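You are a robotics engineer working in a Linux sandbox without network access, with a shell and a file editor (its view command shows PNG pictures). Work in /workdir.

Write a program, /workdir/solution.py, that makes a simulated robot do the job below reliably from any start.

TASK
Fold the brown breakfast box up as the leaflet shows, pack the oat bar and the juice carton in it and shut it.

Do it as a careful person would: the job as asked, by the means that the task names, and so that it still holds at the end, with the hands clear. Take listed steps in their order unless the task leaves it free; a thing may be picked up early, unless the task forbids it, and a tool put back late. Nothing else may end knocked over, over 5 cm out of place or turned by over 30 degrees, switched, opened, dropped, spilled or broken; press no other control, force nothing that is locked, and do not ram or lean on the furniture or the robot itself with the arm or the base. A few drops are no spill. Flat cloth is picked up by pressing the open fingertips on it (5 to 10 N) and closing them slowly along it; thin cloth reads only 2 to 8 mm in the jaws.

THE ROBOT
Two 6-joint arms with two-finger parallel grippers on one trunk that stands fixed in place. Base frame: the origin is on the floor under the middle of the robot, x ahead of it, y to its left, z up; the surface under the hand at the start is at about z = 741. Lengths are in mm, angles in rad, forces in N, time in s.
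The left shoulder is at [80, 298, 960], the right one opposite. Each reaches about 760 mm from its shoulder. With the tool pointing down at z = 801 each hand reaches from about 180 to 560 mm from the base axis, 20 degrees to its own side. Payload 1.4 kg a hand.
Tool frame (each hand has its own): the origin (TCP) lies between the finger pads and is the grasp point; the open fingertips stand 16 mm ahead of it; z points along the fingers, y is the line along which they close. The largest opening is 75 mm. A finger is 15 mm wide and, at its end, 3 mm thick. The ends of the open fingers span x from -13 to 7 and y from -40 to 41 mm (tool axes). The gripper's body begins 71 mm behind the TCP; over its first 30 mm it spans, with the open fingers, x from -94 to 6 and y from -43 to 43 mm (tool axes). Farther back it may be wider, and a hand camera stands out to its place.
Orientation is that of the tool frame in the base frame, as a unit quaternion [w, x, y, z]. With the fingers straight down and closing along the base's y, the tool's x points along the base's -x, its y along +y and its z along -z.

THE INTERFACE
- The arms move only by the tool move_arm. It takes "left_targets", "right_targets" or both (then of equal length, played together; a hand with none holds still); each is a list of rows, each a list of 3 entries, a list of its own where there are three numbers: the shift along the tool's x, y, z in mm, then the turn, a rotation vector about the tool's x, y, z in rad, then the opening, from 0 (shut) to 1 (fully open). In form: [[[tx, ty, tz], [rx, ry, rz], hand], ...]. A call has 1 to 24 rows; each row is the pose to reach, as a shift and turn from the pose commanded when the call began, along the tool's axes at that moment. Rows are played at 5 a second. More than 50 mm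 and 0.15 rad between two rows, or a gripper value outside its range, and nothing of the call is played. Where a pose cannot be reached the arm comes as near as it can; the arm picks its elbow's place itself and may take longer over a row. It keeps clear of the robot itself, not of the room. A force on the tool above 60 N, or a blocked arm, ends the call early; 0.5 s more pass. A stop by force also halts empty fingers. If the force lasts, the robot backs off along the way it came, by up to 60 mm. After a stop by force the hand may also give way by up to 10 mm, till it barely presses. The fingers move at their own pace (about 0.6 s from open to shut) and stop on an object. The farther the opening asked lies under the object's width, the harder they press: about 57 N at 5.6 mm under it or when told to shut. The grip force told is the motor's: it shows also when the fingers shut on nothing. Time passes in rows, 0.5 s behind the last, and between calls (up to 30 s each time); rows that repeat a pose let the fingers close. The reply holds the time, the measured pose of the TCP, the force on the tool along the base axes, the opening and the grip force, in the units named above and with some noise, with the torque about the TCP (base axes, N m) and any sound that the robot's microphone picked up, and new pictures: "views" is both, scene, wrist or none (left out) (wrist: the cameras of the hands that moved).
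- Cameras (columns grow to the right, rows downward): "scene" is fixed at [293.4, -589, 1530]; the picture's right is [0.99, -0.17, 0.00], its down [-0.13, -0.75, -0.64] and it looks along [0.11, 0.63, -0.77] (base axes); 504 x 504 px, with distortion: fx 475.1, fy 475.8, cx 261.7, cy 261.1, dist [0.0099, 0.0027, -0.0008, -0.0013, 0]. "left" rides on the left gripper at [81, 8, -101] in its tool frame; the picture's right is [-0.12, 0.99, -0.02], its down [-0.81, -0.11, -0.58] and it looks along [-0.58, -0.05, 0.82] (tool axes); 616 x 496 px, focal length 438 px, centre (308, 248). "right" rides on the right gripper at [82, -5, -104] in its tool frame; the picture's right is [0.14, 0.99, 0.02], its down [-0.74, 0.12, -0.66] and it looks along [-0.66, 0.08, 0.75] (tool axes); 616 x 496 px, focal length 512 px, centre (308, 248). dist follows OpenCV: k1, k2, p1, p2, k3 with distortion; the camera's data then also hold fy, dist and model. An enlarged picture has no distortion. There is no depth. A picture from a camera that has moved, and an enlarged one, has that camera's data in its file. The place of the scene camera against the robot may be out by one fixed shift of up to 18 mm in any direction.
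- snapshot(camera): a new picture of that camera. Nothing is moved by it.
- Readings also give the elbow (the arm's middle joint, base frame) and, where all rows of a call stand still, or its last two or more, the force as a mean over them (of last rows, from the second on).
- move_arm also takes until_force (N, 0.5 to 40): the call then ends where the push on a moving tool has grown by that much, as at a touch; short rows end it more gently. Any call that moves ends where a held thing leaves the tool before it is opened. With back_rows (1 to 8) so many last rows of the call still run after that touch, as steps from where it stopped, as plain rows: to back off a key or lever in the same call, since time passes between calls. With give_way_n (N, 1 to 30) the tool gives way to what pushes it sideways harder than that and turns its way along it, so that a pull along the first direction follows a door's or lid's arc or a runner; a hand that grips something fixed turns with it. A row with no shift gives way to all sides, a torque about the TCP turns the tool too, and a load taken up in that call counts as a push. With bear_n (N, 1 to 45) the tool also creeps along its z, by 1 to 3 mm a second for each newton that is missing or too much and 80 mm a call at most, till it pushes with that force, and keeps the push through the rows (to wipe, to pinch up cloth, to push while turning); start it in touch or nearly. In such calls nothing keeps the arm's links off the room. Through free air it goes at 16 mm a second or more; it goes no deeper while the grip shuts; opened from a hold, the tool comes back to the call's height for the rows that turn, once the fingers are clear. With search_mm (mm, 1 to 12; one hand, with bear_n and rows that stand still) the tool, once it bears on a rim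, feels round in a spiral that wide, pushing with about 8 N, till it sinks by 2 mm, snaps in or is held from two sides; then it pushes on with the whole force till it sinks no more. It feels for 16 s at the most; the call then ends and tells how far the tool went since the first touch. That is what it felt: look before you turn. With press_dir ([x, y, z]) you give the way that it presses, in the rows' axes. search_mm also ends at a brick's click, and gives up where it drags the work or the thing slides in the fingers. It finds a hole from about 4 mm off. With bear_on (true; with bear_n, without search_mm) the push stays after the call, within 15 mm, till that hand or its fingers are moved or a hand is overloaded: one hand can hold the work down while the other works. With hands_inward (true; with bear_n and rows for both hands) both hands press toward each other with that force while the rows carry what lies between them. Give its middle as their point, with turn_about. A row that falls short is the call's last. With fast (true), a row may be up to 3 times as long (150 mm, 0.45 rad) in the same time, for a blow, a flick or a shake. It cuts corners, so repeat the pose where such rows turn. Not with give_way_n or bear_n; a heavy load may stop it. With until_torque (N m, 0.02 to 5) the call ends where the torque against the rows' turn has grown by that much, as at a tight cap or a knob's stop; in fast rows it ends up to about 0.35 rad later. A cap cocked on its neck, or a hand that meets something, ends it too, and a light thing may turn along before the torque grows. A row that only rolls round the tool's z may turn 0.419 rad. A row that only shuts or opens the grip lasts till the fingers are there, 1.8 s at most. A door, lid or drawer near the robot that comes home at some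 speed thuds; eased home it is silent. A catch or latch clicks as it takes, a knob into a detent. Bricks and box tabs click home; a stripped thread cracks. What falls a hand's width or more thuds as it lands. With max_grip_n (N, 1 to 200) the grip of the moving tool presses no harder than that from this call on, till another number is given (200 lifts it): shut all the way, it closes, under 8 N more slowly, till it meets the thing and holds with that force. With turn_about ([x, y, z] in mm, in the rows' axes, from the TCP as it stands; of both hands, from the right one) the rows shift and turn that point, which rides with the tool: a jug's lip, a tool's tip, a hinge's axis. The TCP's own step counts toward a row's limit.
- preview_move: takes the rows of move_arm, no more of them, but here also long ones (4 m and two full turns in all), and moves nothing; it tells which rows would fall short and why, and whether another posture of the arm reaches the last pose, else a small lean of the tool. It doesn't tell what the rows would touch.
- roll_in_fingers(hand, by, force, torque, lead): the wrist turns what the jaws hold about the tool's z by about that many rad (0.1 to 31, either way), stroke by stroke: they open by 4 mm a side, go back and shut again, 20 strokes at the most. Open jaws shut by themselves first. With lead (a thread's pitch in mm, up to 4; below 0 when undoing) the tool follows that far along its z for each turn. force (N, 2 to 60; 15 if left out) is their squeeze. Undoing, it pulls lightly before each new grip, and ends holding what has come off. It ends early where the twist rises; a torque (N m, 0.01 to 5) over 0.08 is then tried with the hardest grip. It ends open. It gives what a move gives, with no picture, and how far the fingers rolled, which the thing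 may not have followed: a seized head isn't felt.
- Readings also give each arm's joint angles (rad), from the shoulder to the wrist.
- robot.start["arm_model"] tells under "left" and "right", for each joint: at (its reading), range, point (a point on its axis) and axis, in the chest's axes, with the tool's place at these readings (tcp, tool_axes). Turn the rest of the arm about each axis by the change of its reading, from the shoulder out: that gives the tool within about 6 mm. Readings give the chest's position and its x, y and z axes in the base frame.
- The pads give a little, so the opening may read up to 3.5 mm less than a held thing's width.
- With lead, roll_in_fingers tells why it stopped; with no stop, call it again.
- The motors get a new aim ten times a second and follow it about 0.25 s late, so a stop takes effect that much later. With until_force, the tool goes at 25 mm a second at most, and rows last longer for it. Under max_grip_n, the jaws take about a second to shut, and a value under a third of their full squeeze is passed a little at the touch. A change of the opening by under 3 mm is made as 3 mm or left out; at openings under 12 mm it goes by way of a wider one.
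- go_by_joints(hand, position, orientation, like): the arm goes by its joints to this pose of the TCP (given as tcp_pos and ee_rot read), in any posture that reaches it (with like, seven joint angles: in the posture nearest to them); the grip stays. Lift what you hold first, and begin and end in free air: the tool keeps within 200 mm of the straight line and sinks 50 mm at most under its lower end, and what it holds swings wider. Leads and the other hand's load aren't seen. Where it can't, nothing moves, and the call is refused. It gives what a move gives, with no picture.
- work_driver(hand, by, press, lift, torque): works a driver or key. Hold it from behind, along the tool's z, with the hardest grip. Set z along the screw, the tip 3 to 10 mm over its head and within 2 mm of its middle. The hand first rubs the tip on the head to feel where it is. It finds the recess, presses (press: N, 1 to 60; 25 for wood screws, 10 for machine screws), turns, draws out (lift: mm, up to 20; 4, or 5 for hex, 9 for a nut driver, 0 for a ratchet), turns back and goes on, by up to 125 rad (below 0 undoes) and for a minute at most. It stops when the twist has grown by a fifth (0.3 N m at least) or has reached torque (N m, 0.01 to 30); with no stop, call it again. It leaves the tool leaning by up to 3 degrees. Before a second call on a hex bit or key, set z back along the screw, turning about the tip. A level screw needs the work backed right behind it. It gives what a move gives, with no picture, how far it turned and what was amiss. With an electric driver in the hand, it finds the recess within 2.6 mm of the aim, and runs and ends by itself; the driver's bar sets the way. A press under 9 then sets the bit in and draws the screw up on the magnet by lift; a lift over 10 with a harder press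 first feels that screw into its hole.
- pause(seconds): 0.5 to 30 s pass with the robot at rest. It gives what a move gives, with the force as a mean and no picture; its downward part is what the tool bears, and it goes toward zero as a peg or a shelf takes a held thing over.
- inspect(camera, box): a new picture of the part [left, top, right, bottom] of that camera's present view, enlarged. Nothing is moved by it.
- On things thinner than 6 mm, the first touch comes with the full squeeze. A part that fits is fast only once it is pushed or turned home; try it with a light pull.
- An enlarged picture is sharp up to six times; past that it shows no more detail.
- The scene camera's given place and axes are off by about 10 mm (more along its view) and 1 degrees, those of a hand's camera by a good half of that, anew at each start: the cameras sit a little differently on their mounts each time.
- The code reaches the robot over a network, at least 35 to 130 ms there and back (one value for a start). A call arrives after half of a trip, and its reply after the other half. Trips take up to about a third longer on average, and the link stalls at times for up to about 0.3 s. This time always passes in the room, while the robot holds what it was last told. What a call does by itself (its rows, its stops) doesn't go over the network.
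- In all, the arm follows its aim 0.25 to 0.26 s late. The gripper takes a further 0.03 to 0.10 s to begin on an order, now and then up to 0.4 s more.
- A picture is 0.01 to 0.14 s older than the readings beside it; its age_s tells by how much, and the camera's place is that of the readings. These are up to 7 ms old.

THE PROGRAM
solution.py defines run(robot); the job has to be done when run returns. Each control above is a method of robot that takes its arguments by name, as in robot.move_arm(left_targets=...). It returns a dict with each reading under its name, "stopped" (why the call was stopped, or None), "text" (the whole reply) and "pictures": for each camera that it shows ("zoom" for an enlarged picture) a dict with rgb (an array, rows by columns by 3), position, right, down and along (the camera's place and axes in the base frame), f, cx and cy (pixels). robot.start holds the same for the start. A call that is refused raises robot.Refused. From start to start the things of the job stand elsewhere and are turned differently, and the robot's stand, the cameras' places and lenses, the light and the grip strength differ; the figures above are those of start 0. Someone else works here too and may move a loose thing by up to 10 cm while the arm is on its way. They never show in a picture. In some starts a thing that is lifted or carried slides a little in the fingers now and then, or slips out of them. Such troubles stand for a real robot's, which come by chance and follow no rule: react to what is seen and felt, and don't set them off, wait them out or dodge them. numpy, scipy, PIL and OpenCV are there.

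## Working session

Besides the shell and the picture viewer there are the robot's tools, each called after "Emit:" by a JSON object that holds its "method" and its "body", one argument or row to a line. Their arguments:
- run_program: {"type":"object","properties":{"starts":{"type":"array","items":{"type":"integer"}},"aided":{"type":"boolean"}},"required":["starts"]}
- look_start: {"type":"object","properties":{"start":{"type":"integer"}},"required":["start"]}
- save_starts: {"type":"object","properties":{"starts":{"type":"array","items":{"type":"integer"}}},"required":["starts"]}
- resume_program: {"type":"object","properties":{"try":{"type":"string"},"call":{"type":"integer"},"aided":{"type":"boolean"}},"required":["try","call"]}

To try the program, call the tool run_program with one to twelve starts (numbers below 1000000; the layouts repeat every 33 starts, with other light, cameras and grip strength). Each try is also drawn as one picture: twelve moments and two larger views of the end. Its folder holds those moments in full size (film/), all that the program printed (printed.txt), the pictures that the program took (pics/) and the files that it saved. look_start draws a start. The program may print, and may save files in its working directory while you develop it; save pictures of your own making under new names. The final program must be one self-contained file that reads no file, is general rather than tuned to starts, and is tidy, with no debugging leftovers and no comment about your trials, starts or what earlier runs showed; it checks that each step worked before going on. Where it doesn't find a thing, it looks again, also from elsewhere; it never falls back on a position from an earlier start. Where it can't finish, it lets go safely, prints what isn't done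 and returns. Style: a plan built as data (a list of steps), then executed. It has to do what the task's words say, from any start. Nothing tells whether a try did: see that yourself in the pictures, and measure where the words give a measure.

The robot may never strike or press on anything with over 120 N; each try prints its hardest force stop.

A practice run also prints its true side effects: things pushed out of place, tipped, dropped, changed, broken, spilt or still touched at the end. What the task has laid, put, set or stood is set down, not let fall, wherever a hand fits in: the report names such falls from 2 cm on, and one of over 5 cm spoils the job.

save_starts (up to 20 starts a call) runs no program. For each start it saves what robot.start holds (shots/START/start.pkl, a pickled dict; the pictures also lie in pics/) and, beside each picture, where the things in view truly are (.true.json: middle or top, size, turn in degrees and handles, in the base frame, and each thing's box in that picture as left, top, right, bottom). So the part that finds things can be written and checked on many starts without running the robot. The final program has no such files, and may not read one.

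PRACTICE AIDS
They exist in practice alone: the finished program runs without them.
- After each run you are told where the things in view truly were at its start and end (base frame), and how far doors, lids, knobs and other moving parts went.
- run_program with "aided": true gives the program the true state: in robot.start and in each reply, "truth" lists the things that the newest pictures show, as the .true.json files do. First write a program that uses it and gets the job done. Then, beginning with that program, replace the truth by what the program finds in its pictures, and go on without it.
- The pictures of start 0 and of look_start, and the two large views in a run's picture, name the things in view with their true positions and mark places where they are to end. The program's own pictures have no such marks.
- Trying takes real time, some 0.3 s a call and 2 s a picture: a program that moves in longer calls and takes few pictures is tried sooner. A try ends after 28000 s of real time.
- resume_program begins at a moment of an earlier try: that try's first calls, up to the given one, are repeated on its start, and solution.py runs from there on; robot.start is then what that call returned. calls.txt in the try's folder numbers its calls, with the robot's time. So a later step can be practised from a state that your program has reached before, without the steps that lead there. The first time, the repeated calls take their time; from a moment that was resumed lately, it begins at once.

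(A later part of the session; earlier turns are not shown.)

```bash
cd /workdir && ls && ls w && cat w/lab.py && cat solution.py && cat dry.sh
```

```text
dry.sh
pics
runs
shots
solution.py
start0
w
base0.py
blank.png
cal6.pkl
cal6b.pkl
cal6c.pkl
cat.py
e_back.py
kin0.py
lab.py
m.png
mont.py
mosaic.py
sph.pkl
t1.py
t2.py
t3.py
t4.py
t5.py
t6.py
t7.py
t8.py
top.py
vis0.py
exec(open('/workdir/w/base0.py').read())
import glob,cv2
TIP=pose([0.5,0,14],np.eye(3));inv=np.linalg.inv
def jaxes(h,F):return [-SIDE[h]*F[0][:3,2],F[1][:3,1],F[2][:3,1],F[3][:3,1],SIDE[h]*F[4][:3,0],SIDE[h]*F[5][:3,2]]
def grav(h,q):
    F=frames(h,q);ms=[(1,F[1]@[0,0,132,1],1.5),(2,F[2]@[122,0,50,1],1),(3,F[3]@[0,0,-50,1],.5),(4,F[4]@[0,0,-35,1],.4),(5,F[5]@[0,0,-75,1],.7)]
    ax=jaxes(h,F)
    return np.array([sum(np.cross(p[:3]-F[j][:3,3],[0,0,-9.81e-3*m])@ax[j] for k,p,m in ms if k>=j) for j in range(6)])
def jac(h,q):
    F=frames(h,q);p=(F[-1]@TIP)[:3,3];return np.array([np.cross(a,p-F[j][:3,3]) for j,a in enumerate(jaxes(h,F))]).T/1e3
KP=np.array([80,80,80,10,10,10.]);F0=np.array([5,7.6,6.4,20,19,20])/1e3;F1=np.array([0,2.15,2.15,10,12,0])/1e3
FLEX=np.array([0,.7,-1.5,15,15,0])/1e3;PLAY=np.array([2.5,0,0,5,3.5,6.3])/1e3
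CAL6={'left':[0.3,-14.3,-0.3,16.8,-1.5,-5.9,-4.2,-1.7,-1.1,-0.3,-0.6,-4.3,7.7,-1.4,5.8,75.1,29.9,2.1],'right':[-1.0,-17.9,0.1,10.4,0.8,-2.8,5.8,-3.0,-4.0,-1.4,-0.9,0.5,0.6,3.9,14.6,29.1,-8.3,-34.6]}
def ori(az,ld=0,lean=0):
    return rv(np.radians(lean)*np.array([-np.sin(np.radians(ld)),np.cos(np.radians(ld)),0]))@Rz(az+180)@DOWN
class Arm:
    def __init__(s,h,r):
        s.h=h;s.cal=np.array(CAL6[h]);s.q=ik(h,read(r,h));s.cmd=s.q.copy();s.des=s.q.copy();s.dir=np.zeros(6);s.op=75.;s.force=np.zeros(3);s.goal=s.tip(s.q);s.trim=np.zeros(6)
    def base(s):
        c=np.array([60,300*SIDE[s.h],900]);R=rv(s.cal[:3]/1e3);return pose(c-R@c+s.cal[3:6],R)
    def tip(s,q): return s.base()@fk(s.h,q+s.cal[12:]/1e3+FLEX*grav(s.h,q))@TIP
    def solve(s,T):
        q=ik(s.h,inv(s.base())@T@inv(TIP))
        if q is None:raise RuntimeError(f'unreachable {s.h} {T[:3,3]}')
        q=q-s.cal[12:]/1e3;q=q-FLEX*grav(s.h,q)
        if min((q-LO).min(),(HI-q).min())<.06:raise RuntimeError(f'limit {s.h} {T[:3,3]} {q}')
        return q
class Lab:
    def __init__(s,robot):
        s.r=robot;s.last=robot.start;s.n=0;s.pics=[]
        if robot.start.get('time_s',1)>0:
            key=s.key(robot.start)
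            best=min(((abs(k[0]-key[0])*3+abs(np.subtract(k[1:],key[1:])).sum(),f,v) for f in sorted(glob.glob('/workdir/runs/*/state.pkl'))[::-1][:40] for k,v in pickle.load(open(f,'rb')).items()),key=lambda e:e[0])
            s.restore(best[2]);print('resumed',best[:2])
        else:
            s.a={h:Arm(h,robot.start) for h in SIDE};s.B=None;s.truth(robot.start,0)
        s.states={}
    def key(s,r): return (r['time_s'],tuple(r['left_tcp_pos']),tuple(r['right_tcp_pos']))
    def restore(s,d):
        arms,s.B=pickle.loads(d);s.a={}
        for h in SIDE:s.a[h]=Arm.__new__(Arm);s.a[h].__dict__.update(arms[h])
    def note(s,r):
        s.last=r;s.n+=1
        for h in SIDE:s.a[h].q=ik(h,read(r,h))
        t=[l for l in r['text'].split('\n') if not l.startswith(('left_','right_','chest','time_s')) and 'joints allow' not in l]
        if t or r['stopped']:print('   !!',s.n,t,r['stopped'])
        s.states[s.key(r)]=pickle.dumps(({h:a.__dict__ for h,a in s.a.items()},s.B));pickle.dump(s.states,open('state.pkl','wb'))
    def truth(s,r,pr=1,upd=0):
        out=[];T={t['name'][20:]:t for t in r.get('truth',[]) if t['name'].startswith('brown')}
        if '' in T:
            t=T[''];Q=[(complex(*p),complex(*T[n]['pivot'][:2])) for n,p in(('front wall',(0,-66.5)),('back wall',(0,66.5)),('left outer wall',(-108.3,0)),('right outer wall',(108.3,0))) if n in T]+[(0,complex(*t['centre'][:2]))]
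            a,c=np.array(Q).T;z=((c-c.mean())*np.conj(a-a.mean())).sum()+3300*np.exp(1j*np.radians(t['yaw']));z/=abs(z);o=c.mean()-z*a.mean()
            B=pose([o.real,o.imag,t['centre'][2]-1.5],Rz(np.degrees(np.angle(z))))
            if s.B is None:s.B=B
            D=inv(s.B)@B;out.append(f" box {D[:3,3]} {np.degrees(logR(D[:3,:3])[2]):.1f} t{t['tilt']}")
            if upd:B[2,3]=s.B[2,3];s.B=B
        s.ang=getattr(s,'ang',{})
        for n,t in T.items():
            if 'now' in t:
                k=''.join(w[0] for w in n.split())
                if abs(t['now']-s.ang.get(k,0))>1.5:out.append(k+f"={t['now']:.0f}");s.ang[k]=t['now']
        if pr:print('   #',s.n,' '.join(sorted(out)))
    def sync(s,h,T):
        a=s.a[h];q=a.solve(T);M=fk(h,q);Q=Rot.from_matrix(M[:3,:3]).as_quat()
        r=s.r.go_by_joints(hand=h,position=M[:3,3].tolist(),orientation=[Q[3],*Q[:3]]);a.cmd=q.copy();a.des=q.copy();a.goal=T;a.dir*=0;s.note(r)
    def P(s,p,*o): return s.B@pose(p,ori(*o) if np.ndim(o[0])==0 else o[0])
    def go(s,L=None,R=None,v=150,w=.6,pr=1,hold=0,**kw):
        """L,R: list of waypoints (pose, opening mm, force in box axes)"""
        g={h:([W] if not isinstance(W,list) else W) for h,W in(('left',L),('right',R)) if W is not None}
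        rows={h:[] for h in g}
        for i in range(max(map(len,g.values()))):
            seg={}
            for h in g:
                a=s.a[h];W=g[h][min(i,len(g[h])-1)];W=W if isinstance(W,tuple) else (W,)
                seg[h]=(a.goal,a.op,a.force,a.goal if W[0] is None else W[0],a.op if len(W)<2 or W[1] is None else W[1],np.zeros(3) if len(W)<3 else s.B[:3,:3]@W[2])
            n=int(np.ceil(max(1,*[max(np.linalg.norm(e[3][:3,3]-e[0][:3,3])/v,np.linalg.norm(logR(e[0][:3,:3].T@e[3][:3,:3]))/w,np.linalg.norm(e[5]-e[2])/20)*5 for e in seg.values()])))
            for k in range(1,n+1):
                new={}
                for h,e in seg.items():
                    a=s.a[h];t=k/n;a.goal=mix(e[0],e[3],t);a.op=e[4];a.force=e[2]*(1-t)+e[5]*t
                    q=a.solve(a.goal);a.dir=np.clip(a.dir+(q-a.des)/.002,-1,1);a.des=q;tau=jac(h,q).T@a.force
                    new[h]=q+a.dir*(F0+F1*abs(grav(h,q)-tau))+tau/KP+a.trim
                prev={h:rows[h][-1][0] if rows[h] else s.a[h].cmd for h in g};D=[inv(fk(h,prev[h]))@fk(h,new[h]) for h in g]
                m=int(np.ceil(max(1,*[max(np.linalg.norm(d[:3,3])/48,np.linalg.norm(logR(d[:3,:3]))/.145) for d in D])))
                for h in g:rows[h]+=[(prev[h]+(new[h]-prev[h])*(j+1)/m,s.a[h].op) for j in range(m)]
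        for h in g:rows[h]+=rows[h][-1:]*hold
        s.play(rows,**kw)
        if pr:
            for h in g:s.show(h)
    def play(s,rows,**kw):
        for k in range(0,len(next(iter(rows.values()))),24):
            args={}
            for h in rows:
                a=s.a[h];I=inv(fk(h,a.cmd));D=[(I@fk(h,q),o) for q,o in rows[h][k:k+24]]
                args[h+'_targets']=[[T[:3,3].tolist(),logR(T[:3,:3]).tolist(),o/75] for T,o in D];a.cmd=rows[h][k:k+24][-1][0]
            s.note(s.r.move_arm(**args,**kw))
    def show(s,h):
        a=s.a[h];T=a.tip(a.q);I=inv(s.B);f=np.linalg.lstsq((jac(h,a.q)/KP/(F0+F1*abs(grav(h,a.q)))).T,(a.cmd-a.q)/(F0+F1*abs(grav(h,a.q)))-a.dir,rcond=None)[0]
        print(s.n,h[0],(I@a.goal)[:3,3],'err',I[:3,:3]@(T[:3,3]-a.goal[:3,3]),'f',I[:3,:3]@f,'op',s.last[h+'_opening'])
    def settle(s,h,n=2):
        a=s.a[h]
        for i in range(n):
            e=a.des-a.q
            if np.linalg.norm(jac(h,a.q)@e)<.0008:break
            big=abs(e)>np.array([1,1,1,2,2,6])*1.2e-3;same=np.sign(e)*a.dir>.9;fr=F0+F1*abs(grav(h,a.q))
            c=np.where(big,np.where(same,a.cmd+e,a.des+np.sign(e)*fr),a.cmd);a.dir=np.where(big,np.sign(e),a.dir)
            s.play({h:[((a.cmd+c)/2,a.op),(c,a.op)]})
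        s.show(h)
    def look(s,p=(0,0,30),half=70,cam=None,upd=0):
        if cam: r=s.r.snapshot(camera=cam);im=cv2.resize(r['pictures'][cam]['rgb'][::-1,::-1][:,60:-60],(504,504))
        else:
            if not hasattr(s,'sc'):s.sc=s.r.snapshot(camera='scene')['pictures']['scene'];s.n+=1
            r=zoom(s.r,(s.B@np.r_[p,1])[:3],half,s.sc);im=r['pictures']['zoom']['rgb'].copy()
        return s.add(r,im,upd)
    def add(s,r,im,upd=0):
        s.n+=1;s.truth(r,upd=upd);cv2.putText(im,str(s.n),(4,22),0,.8,(255,255,0),2);s.pics.append(im)
        c=3 if len(s.pics)<7 else 4 if len(s.pics)<17 else 5
        P=s.pics+[im*0]*(-len(s.pics)%c);M=np.vstack([np.hstack(P[i:i+c]) for i in range(0,len(P),c)]);f=min(1,1100/M.shape[1])
        cv2.imwrite('/workdir/w/m.png',cv2.resize(M[...,::-1],None,fx=f,fy=f,interpolation=cv2.INTER_AREA));return r
def sin(d):return np.sin(np.radians(d))
def cos(d):return np.cos(np.radians(d))
def wz(b,h,y,half=50):
    if not hasattr(b,'wc'):b.wc={}
    if h not in b.wc:
        p=b.r.snapshot(camera=h)['pictures'][h];b.n+=1
        b.wc[h]=(inv(pose(p['position'],np.array([p['right'],p['down'],p['along']]).T))@fk(h,b.a[h].q),p['f'])
    M,f=b.wc[h];Q=M@[3,y,10,1];u,v=Q[:2]/Q[2]*f+(308,248)
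    r=b.r.inspect(camera=h,box=[int(u-half),int(v-half*.8),int(u+half),int(v+half*.8)]);b.add(r,cv2.resize(r['pictures']['zoom']['rgb'][::-1,::-1][:,60:-60],(504,504)))

def drag(b,h,G,f=4):
    k=h[0].upper();o=(-90,0,0);go=lambda W,**kw:b.go(**{k:W},pr=0,**kw)
    for i in range(4):
        D=inv(b.B)@G;d=np.linalg.norm(D[:2,3])
        if d<12 and abs(logR(D[:3,:3])[2])<.04:break
        p=np.array([0,60,0.]);u=D[:3,3]/d
        go([(b.P(p+[0,0,40],*o),75),b.P(p+[0,0,8],*o)]);go((b.P(p+[0,0,3],*o),75,[0,0,-f]),v=30)
        b.B=mix(b.B,G,1.7);go([(None,75,u*1.5+[0,0,-f]),(b.P(p+[0,0,3],*o),75,u*2+[0,0,-f]),(None,75),b.P(p+[0,0,40],*o)],v=60)
        b.B=G;b.look(cam=h,upd=1);b.pics=[]
def finger(b,p,R,side,op):return b.P(p,R)@pose([0,-side*op/2,0],np.eye(3))
def flick(b,h,E,nd,H,A,push=5,op=50,lean=10):
    """E edge point, nd azimuth of outward normal, H hinge foot point"""
    k=h[0].upper();go=lambda W,**kw:b.go(**{k:W},pr=0,**kw);a=b.a[h]
    n=np.array([cos(nd),sin(nd),0]);E=np.r_[E,0.];H=np.r_[H,0.]
    az=max((nd+90,nd-90),key=lambda z:cos(z-(-45 if h=='right' else -135)));R=ori(az,nd,lean);side=np.sign(R[:,1]@n)
    F=lambda p:finger(b,p,R,side,op);tip=lambda:(inv(b.B)@a.tip(a.q)@[0,side*op/2,0,1])[:3]
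    ax=np.cross(E-H,[0,0,1]);ax/=np.linalg.norm(ax);M=lambda t:rv(ax*np.radians(t));Z=np.array([0,0,1.])
    go([(F(E+5*n+40*Z),op),F(E+5*n+15*Z)]);go(F(E+5*n+6*Z),v=30);t=[tip()]
    go([(F(E+4*n),op,-1.5*Z),(F(E),op,-push*n-2.5*Z),(None,op,-push*n-1*Z),(None,op,-push*n),(None,op,-push*n+1*Z)],v=30);t.append(tip())
    go([(F(H+M(t)@(E-H)),op,M(t)@(-push*n+Z)) for t in np.linspace(0,A,6)[1:]],v=60);t.append(tip())
    print('flick',h,E,[np.array([(p-E)@n,p[2]]) for p in t]);b.look(cam=h)
    p=H+M(A)@(E-H);go([F(p+15*n),F(E+10*n+(p[2]+15)*Z)]);b.look(cam=h,upd=1)
def hold(b,h,p,o,f=22,op=75):
    dz=op/2*abs(ori(*o)[2,1]);b.go(**{h[0].upper():[(b.P([*p,30+dz],*o),op),b.P([*p,8+dz],*o),b.P([*p,3+dz],*o),(None,op,[0,0,-4]),(None,op,[0,0,-f])]})
def up(b,h,dz=30):
    T=b.a[h].goal.copy();T[2,3]+=dz;b.go(**{h[0].upper():[(None,),T]},pr=0)
SPH=np.array([(1,0,0,z,44) for z in(130,200,264)]+[(2,x,0,60,r) for x,r in((30,36),(80,35),(125,35),(165,35),(205,42),(248,48))]+[(3,44,0,-36,37),(3,71,0,-76,38),(4,5,0,0,37),(6,-43,0,-145,33),(6,-44,0,-110,32)]+[(6,x,y,-88,15) for x in(-82,-8) for y in(-30,30)]+[(6,x,0,z,r) for x,z,r in((25,-108,9),(45,-110,8),(65,-114,8),(90,-118,17))]+[(6,x,y*s,z,r) for s in(-1,1) for x,y,z,r in((0,1,8,5),(-3,2,-5,6),(-10,4,-22,10),(-3,10,-52,12),(-40,8,-50,12),(-82,12,-65,10))],float)
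def balls(h,q,op):
    S=SPH.copy();S[-12:,2]+=np.repeat([-op/2,op/2],6);return np.einsum('kij,kj->ki',np.array(frames(h,q))[S[:,0].astype(int),:3],np.c_[S[:,1:4],np.ones(len(S))])
def clear(Q):
    a,b=[balls(h,*Q[h]) for h in SIDE];r=SPH[:,4];d=np.linalg.norm(a[:,None]-b,axis=-1)-r-r[:,None]
    p=np.array([a,b])[:,6:];e=np.hypot(np.maximum(p[...,0]-158,0),np.maximum(abs(p[...,2]-830)-45,0))-r[6:]
    return d.min(),e.min(),np.unravel_index(d.argmin(),d.shape)
_play=Lab.play
def play(s,rows,**kw):
    n=len(next(iter(rows.values())));C=[clear({h:rows[h][i] if h in rows else (s.a[h].cmd,s.a[h].op) for h in SIDE}) for i in range(n)]+[clear({h:(s.a[h].des,s.a[h].op) for h in SIDE})]
    c=min(C);e=min(c[1] for c in C)
    if c[0]<15 or e<15:print(f'   CLEAR {s.n+1} arm {c[0]:.0f} {[int(i) for i in c[2]]} body {e:.0f}')
    _play(s,rows,**kw)
Lab.play=play
class Dry:
    def __init__(s,run=None,call=None):
        global Lab
        s.start=dict(pickle.load(open('/workdir/shots/6/start.pkl','rb')),time_s=0)
        init=Lab.__init__
        def ini(b,r):
            init(b,r);b.B=pose([404.9,51.2,732.5],Rz(-86.3))
            if run:
                t=float(open(f'/workdir/runs/{run}_start6/calls.txt').read().split('\n')[call-1].split()[1])
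                b.restore(min(pickle.load(open(f'/workdir/runs/{run}_start6/state.pkl','rb')).items(),key=lambda e:abs(e[0][0]-t))[1])
        def note(b,r):
            b.n+=1
            for a in b.a.values():a.q=a.des
        def look(b,*a,**k):b.n+=1
        Lab.__init__=ini;Lab.note=note;Lab.look=look;Lab.show=lambda *a:0
    def __getattr__(s,k):return lambda **kw:None
def ear_lift(b,h,sx,sy,A,beta,E=45,az=-90):
    k=h[0].upper();go=lambda W,**kw:b.go(**{k:W},**kw);y=sy*103
    R=ori(az,90-90*sx,90-E)@Ry(beta);side=np.sign(R[0,1]*sx);F=lambda p,op:(finger(b,p,R,side,op),op)
    pt=lambda r,a,d=1.5:[sx*(105+r*cos(a)+d*sin(a)),y,1.5+r*sin(a)-d*cos(a)]
    go([F([sx*185,y,35],36),F([sx*180,y,7],36),F([sx*148,y,7],36),F(pt(42,25),36),F(pt(38,E),30),F(pt(16,E),20),F(pt(16,E),12)],v=80,pr=0)
    T=pose(pt(16,E,0),R);go((b.B@T,0),hold=3,max_grip_n=14)
    H=pose([0,sy*66.5,1.5],np.eye(3));M=lambda a:b.B@H@pose([0,0,0],Rx(sy*a))@inv(H)@T@pose([0,0,-22],Ry(sy*max(0,a-68)))@pose([0,0,22],np.eye(3))
    go([M(a) for a in np.linspace(0,A,9)[1:]]);b.look(cam=h)
    go([(None,25),(None,25),M(A)@pose([0,0,-60],np.eye(3))],v=80,pr=0,max_grip_n=200);b.look(cam=h,upd=1)
exec(open('/workdir/w/lab.py').read())
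def run(robot):
    b=Lab(robot);P=b.P
    ear_lift(b,'right',1,1,92,22)
    up(b,'left');hold(b,'left',(-216,0),(270,0,0),op=54)
    pt=lambda A,X=78,r=100:P([X,66.5+r*cos(A)+4*sin(A),r*sin(A)-4*cos(A)],Rz(np.interp(A,[30,80],[0,20]))@ori(-90,0,np.interp(A,[20,40,120,170],[66,70,62,50])))
    b.go(R=[(pt(35,220),0),pt(20,190),pt(20)]);b.look(cam='right')
    for A in (50,90,130,168):
        b.go(R=[pt(A-25),pt(A-12),pt(A)]);b.look(cam='right')
    b.go(R=[pt(A) for A in (150,130,110,90,70,55)]+[pt(55,220)]);b.look(cam='left');b.look(cam='right',upd=1);b.look((0,60,80),100)
python -c "
exec(open('solution.py').read());run(Dry($1))"
```

```bash
cd /workdir && cat w/base0.py && cat w/vis0.py
```

```text
import numpy as np, pickle, os, time
from scipy.spatial.transform import Rotation as Rot
np.set_printoptions(suppress=True,precision=1,linewidth=200)
def pose(p,R):
    T=np.eye(4);T[:3,:3]=R;T[:3,3]=p;return T
def rv(v): return Rot.from_rotvec(v).as_matrix()
def Rz(d): return rv([0,0,np.radians(d)])
def Ry(d): return rv([0,np.radians(d),0])
def Rx(d): return rv([np.radians(d),0,0])
def logR(R): return Rot.from_matrix(R).as_rotvec()
DOWN=np.diag([-1.,1,-1])
def read(r,h):
    q=r[h+'_ee_rot'];return pose(r[h+'_tcp_pos'],Rot.from_quat([*q[1:],q[0]]).as_matrix())
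def mix(A,B,t):
    return pose(A[:3,3]*(1-t)+B[:3,3]*t,A[:3,:3]@rv(t*logR(A[:3,:3].T@B[:3,:3])))
class Bot:
    def __init__(s,robot):
        s.r=robot;s.last=robot.start;s.cmd={h:read(robot.start,h) for h in('left','right')};s.op={'left':1.,'right':1.};s.log=[]
    def go(s,left=None,right=None,step=40,rstep=.14,op=None,hold=0,**kw):
        g={h:T for h,T in(('left',left),('right',right)) if T is not None}
        n=max(1,*[int(np.ceil(max(np.linalg.norm(T[:3,3]-s.cmd[h][:3,3])/step,np.linalg.norm(logR(s.cmd[h][:3,:3].T@T[:3,:3]))/rstep))) for h,T in g.items()])
        P={h:[mix(s.cmd[h],T,min(1,(i+1)/n)) for i in range(n+hold)] for h,T in g.items()}
        views=kw.pop('views',None)
        m=min(margin(h,T) for h in P for T in P[h])
        if m<.05:print('UNREACHABLE',m,[T[:3,3] for T in g.values()]);return None
        for k in range(0,n+hold,24):
            a={}
            for h in g:
                if op is not None:s.op[h]=op
                I=np.linalg.inv(s.cmd[h]);a[h+'_targets']=[[(I@T)[:3,3].tolist(),logR((I@T)[:3,:3]).tolist(),s.op[h]] for T in P[h][k:k+24]]
                s.cmd[h]=P[h][k:k+24][-1]
            if views and k+24>=n+hold:a['views']=views
            s.last=r=s.r.move_arm(**a,**kw)
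            if r['stopped']:print('STOP',r['stopped']);break
        for h in g:
            M=read(r,h);print(h,'cmd',s.cmd[h][:3,3],'err',M[:3,3]-s.cmd[h][:3,3],np.degrees(logR(M[:3,:3]@s.cmd[h][:3,:3].T)),'F',r[h+'_ft_force'],r[h+'_moment'],r[h+'_opening'],r[h+'_joint angles'])
        s.log.append((dict(s.cmd),r))
        return r
SIDE={'left':1,'right':-1}
LO=np.array([-2.583,-1.536,.035,-1.536,.035,-2.059]);HI=np.array([3.019,2.059,3.054,1.536,3.107,2.059])
def frames(h,q):
    s=SIDE[h];T=np.eye(4);F=[]
    for p,w in (([60,300*s,960],[0,0,-s*q[0]]),([20,0,0],[0,q[1],0]),([0,0,264],[0,q[2]-np.pi/2,0]),([245,0,60],[0,q[3]-np.pi/2,0]),([0,0,-74],[s*(q[4]-np.pi/2),0,0]),([0,0,0],[0,0,s*q[5]])):
        T=T@pose(p,rv(w));F.append(T)
    F.append(T@pose([-44,0,-166.3],DOWN));return F
def fk(h,q): return frames(h,q)[-1]
def ik(h,T):
    s=SIDE[h];R=T[:3,:3]@DOWN;W=T[:3,3]-R@[-44,0,-166.3]-[60,300*s,960]
    a=np.arctan2(W[1],W[0]);M=rv([0,0,-a])@R
    tilt=-np.arcsin(M[1,2]);pitch=np.arctan2(M[0,2],M[2,2]);roll=np.arctan2(M[1,0],M[1,1])
    r=np.hypot(W[0],W[1])-20+74*np.sin(pitch);z=W[2]+74*np.cos(pitch)
    L1,L2=264,np.hypot(245,60);c=(r*r+z*z-L1*L1-L2*L2)/(2*L1*L2)
    if abs(c)>1:return None
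    e=np.arccos(c);q1=np.arctan2(r,z)-np.arctan2(L2*np.sin(e),L1+L2*c);q2=e+np.arctan2(60,245)
    return np.array([-s*a,q1,q2,pitch+np.pi-q1-q2,np.pi/2+s*tilt,s*roll])
def margin(h,T):
    q=ik(h,T)
    return -9 if q is None else min((q-LO).min(),(HI-q).min())
def joints(r,h): return np.delete(r[h+'_joint angles'],2)

def zoom(robot,P,half,p=None):
    p=p or robot.start['pictures']['scene'];d=np.array(P)-p['position'];z=d@p['along']
    u=d@p['right']/z*p['f']+p['cx'];v=d@p['down']/z*p['f']+p['cy']
    u=np.clip(u,half,504-half);v=np.clip(v,half,504-half)
    return robot.inspect(camera='scene',box=[int(u-half),int(v-half),int(u+half),int(v+half)])
import cv2
from scipy.optimize import least_squares
from scipy.ndimage import map_coordinates
HALF=[(0,-124.3),(5.5,-125.8),(9.4,-130),(10.8,-135.3),(105,-135.3),(105,-133.2),(142,-130.6),(167,-117.5),(167,-73.8),(163,-70),(105,-70),(105,-66.8),(113,-67.8),(177.4,-67.8),(177.4,-63.6),(250.3,-60.6),(250.3,-48.6),(253.3,-46),(253.3,-24),(250.3,-21.7),(250.3,21.7),(253.3,24),(253.3,46),(250.3,48.6),(250.3,60.6),(177.4,63.6),(177.4,67.8),(113,67.8),(105,66.8),(105,70),(163,70),(167,73.8),(167,117.5),(142,130.6),(105,133.2),(105,135.8),(97,135.8),(97,138.6),(107,139.8),(116.5,144.2),(125,150.5),(137,163.3),(148.5,179),(156.8,194),(156.8,237.3),(97.5,259),(97.5,265.3),(92.3,265.3),(92.3,306),(90.8,314),(86,322),(78.5,326.7),(69.5,328.4)]
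OUT=np.array(HALF+[(-x,y) for x,y in HALF[::-1]][:-1])
SLOTS=[np.array([(99.2,21),(103.8,21),(103.8,49),(99.2,49)])*(a,b) for a in(1,-1) for b in(1,-1)]
def field():
    m=np.zeros((2800,2800),'uint8')
    f=lambda P:np.round((P+(350,250))*4*16).astype('int32')
    cv2.fillPoly(m,[f(OUT)],1,shift=4);cv2.fillPoly(m,[f(s) for s in SLOTS],0,shift=4)
    return cv2.GaussianBlur((cv2.distanceTransform(1-m,2,0)-cv2.distanceTransform(m,2,0))/4,(0,0),1)
SDF=field()
def cam(p): return pose(p['position'],Rot.from_matrix(np.array([p['right'],p['down'],p['along']]).T).as_matrix())
def edges(p):
    im=cv2.GaussianBlur(p['rgb'].astype('f'),(0,0),.8)
    b=(im[...,0]-im[...,2]);thr=np.median(b[b>25])*.5
    card=(b>thr)&(im[...,0]>im[...,1])
    dark=cv2.morphologyEx(((im.max(-1)<100)&~card).astype('uint8'),cv2.MORPH_OPEN,np.ones((9,9)))
    dark=cv2.dilate(dark,np.ones((21,21)))
    c=card.astype('int8');pts=[]
    for ax in(0,1):
        v,u=np.nonzero(np.diff(c,axis=ax));ok=dark[v,u]==0;pts.append(np.c_[u+.5*ax,v+.5*(1-ax)][ok])
    return np.vstack(pts)
def fitcam(p,B):
    e=edges(p);C=np.linalg.inv(B)@cam(p);d=np.c_[(e+.5-(p['cx'],p['cy']))/p['f'],np.ones(len(e))]
    def res(x):
        T=C@pose(x[3:],rv(x[:3]/200));D=d@T[:3,:3].T;t=(3-T[2,3])/np.minimum(D[:,2],-.05);P=T[:2,3]+D[:,:2]*t[:,None]
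        return map_coordinates(SDF,((P+(350,250))*4).T[::-1],order=1,mode='nearest')/t*p['f']
    x=np.zeros(6)
    for sc,w in((20,3),(8,1),(3,.1),(1,.01)):
        def f(x):
            r=res(x);return np.r_[r/np.sqrt(1+(r/sc)**2),w*x[3:],w*.2*x[:3]]
        x=least_squares(f,x,diff_step=None,method='trf',x_scale=1,jac=lambda x:np.array([(f(x+.05*k)-f(x-.05*k))/.1 for k in np.eye(6)]).T,max_nfev=30).x
    r=res(x);return B@C@pose(x[3:],rv(x[:3]/200)),np.mean(abs(r)<1.5),len(r)
def samples(P,step,closed=True):
    pts=[];tan=[]
    for a,b in zip(P,np.roll(P,-1,0)) if closed else [P]:
        a=np.array(a,float);b=np.array(b,float);L=np.linalg.norm(b-a)
        if L<4:continue
        n=max(1,int(L/step))
        for t in (np.arange(n)+.5)/n: pts.append(a+(b-a)*t);tan.append((b-a)/L)
    return np.array(pts),np.array(tan)
E=[samples(OUT,3)]
for s_ in SLOTS:
    if cv2.contourArea(s_.astype('f'),True)>0:s_=s_[::-1]
    E.append(samples(s_,2))
EP=np.vstack([e[0] for e in E]);ET=np.vstack([e[1] for e in E])
CR=[((-90,y),(90,y)) for y in(-66.5,66.5,135.8,265.3)]+[((s*x,a),(s*x,b)) for s in(1,-1) for x,a,b in((108.3,-15,15),(105,75,128),(105,-128,-75),(96.8,145,255))]
C=[samples(c,6,False) for c in CR];CP=np.vstack([e[0] for e in C]);CT=np.vstack([e[1] for e in C])
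def proj(p,T,P):
    Q=(P-T[:3,3])@T[:3,:3];z=np.maximum(Q[:,2:],1);return Q[:,:2]/z*p['f']+(p['cx']-.5,p['cy']-.5)
def refine(p,T,B):
    im=cv2.GaussianBlur(p['rgb'].astype('f'),(0,0),.6);b=im[...,0]-im[...,2];g=cv2.GaussianBlur(im[...,0],(0,0),2.5)
    dark=cv2.dilate(cv2.morphologyEx(((im.max(-1)<100)&(b<15)).astype('uint8'),cv2.MORPH_OPEN,np.ones((13,13))),np.ones((25,25)))
    T=np.linalg.inv(B)@T;P=np.c_[np.vstack([EP,CP]),np.full(len(EP)+len(CP),3.)];Tn=np.c_[np.vstack([ET,CT]),np.zeros(len(P))];isE=np.arange(len(P))<len(EP)
    for rad in(12,6,3,3):
        uv=proj(p,T,P);t=proj(p,T,P+Tn)-uv;t/=np.linalg.norm(t,axis=1)[:,None]+1e-9;n=np.c_[-t[:,1],t[:,0]]
        o=np.arange(-rad-2,rad+2.01,.5);S=uv[:,None]+n[:,None]*o[None,:,None]
        ok=(S.min(1)>1).all(1)&(S.max(1)<(614,494)).all(1)
        ok&=map_coordinates(dark,[S[...,1],S[...,0]],order=0).max(1)==0
        pr=sum(map_coordinates(b,[S[...,1]+k*t[:,1:],S[...,0]+k*t[:,:1]],order=1) for k in(-1,0,1))/3
        pg=map_coordinates(g,[S[...,1],S[...,0]],order=3)
        sc=np.where(isE[:,None],pr[:,:-4]-pr[:,4:],-pg[:,2:-2]);k=sc.argmax(1);ok&=(k>0)&(k<sc.shape[1]-1);k=k.clip(1,sc.shape[1]-2);i=np.arange(len(k))
        ok&=~isE|(sc[i,k]>12)
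        d=o[2:-2][k]+.25*(sc[i,k-1]-sc[i,k+1])/(sc[i,k-1]-2*sc[i,k]+sc[i,k+1]-1e-6);tgt=uv+n*d[:,None];w=np.where(isE,1,.4)
        f=lambda x:(((proj(p,T@pose(x[3:],rv(x[:3]/200)),P)-tgt)*n).sum(1)*w)[ok]
        r=least_squares(f,np.zeros(6),loss='cauchy',f_scale=rad/6);T=T@pose(r.x[3:],rv(r.x[:3]/200))
    return B@T,np.median(abs(r.fun)),ok.sum(),np.linalg.cholesky(r.jac.T@r.jac).T
```

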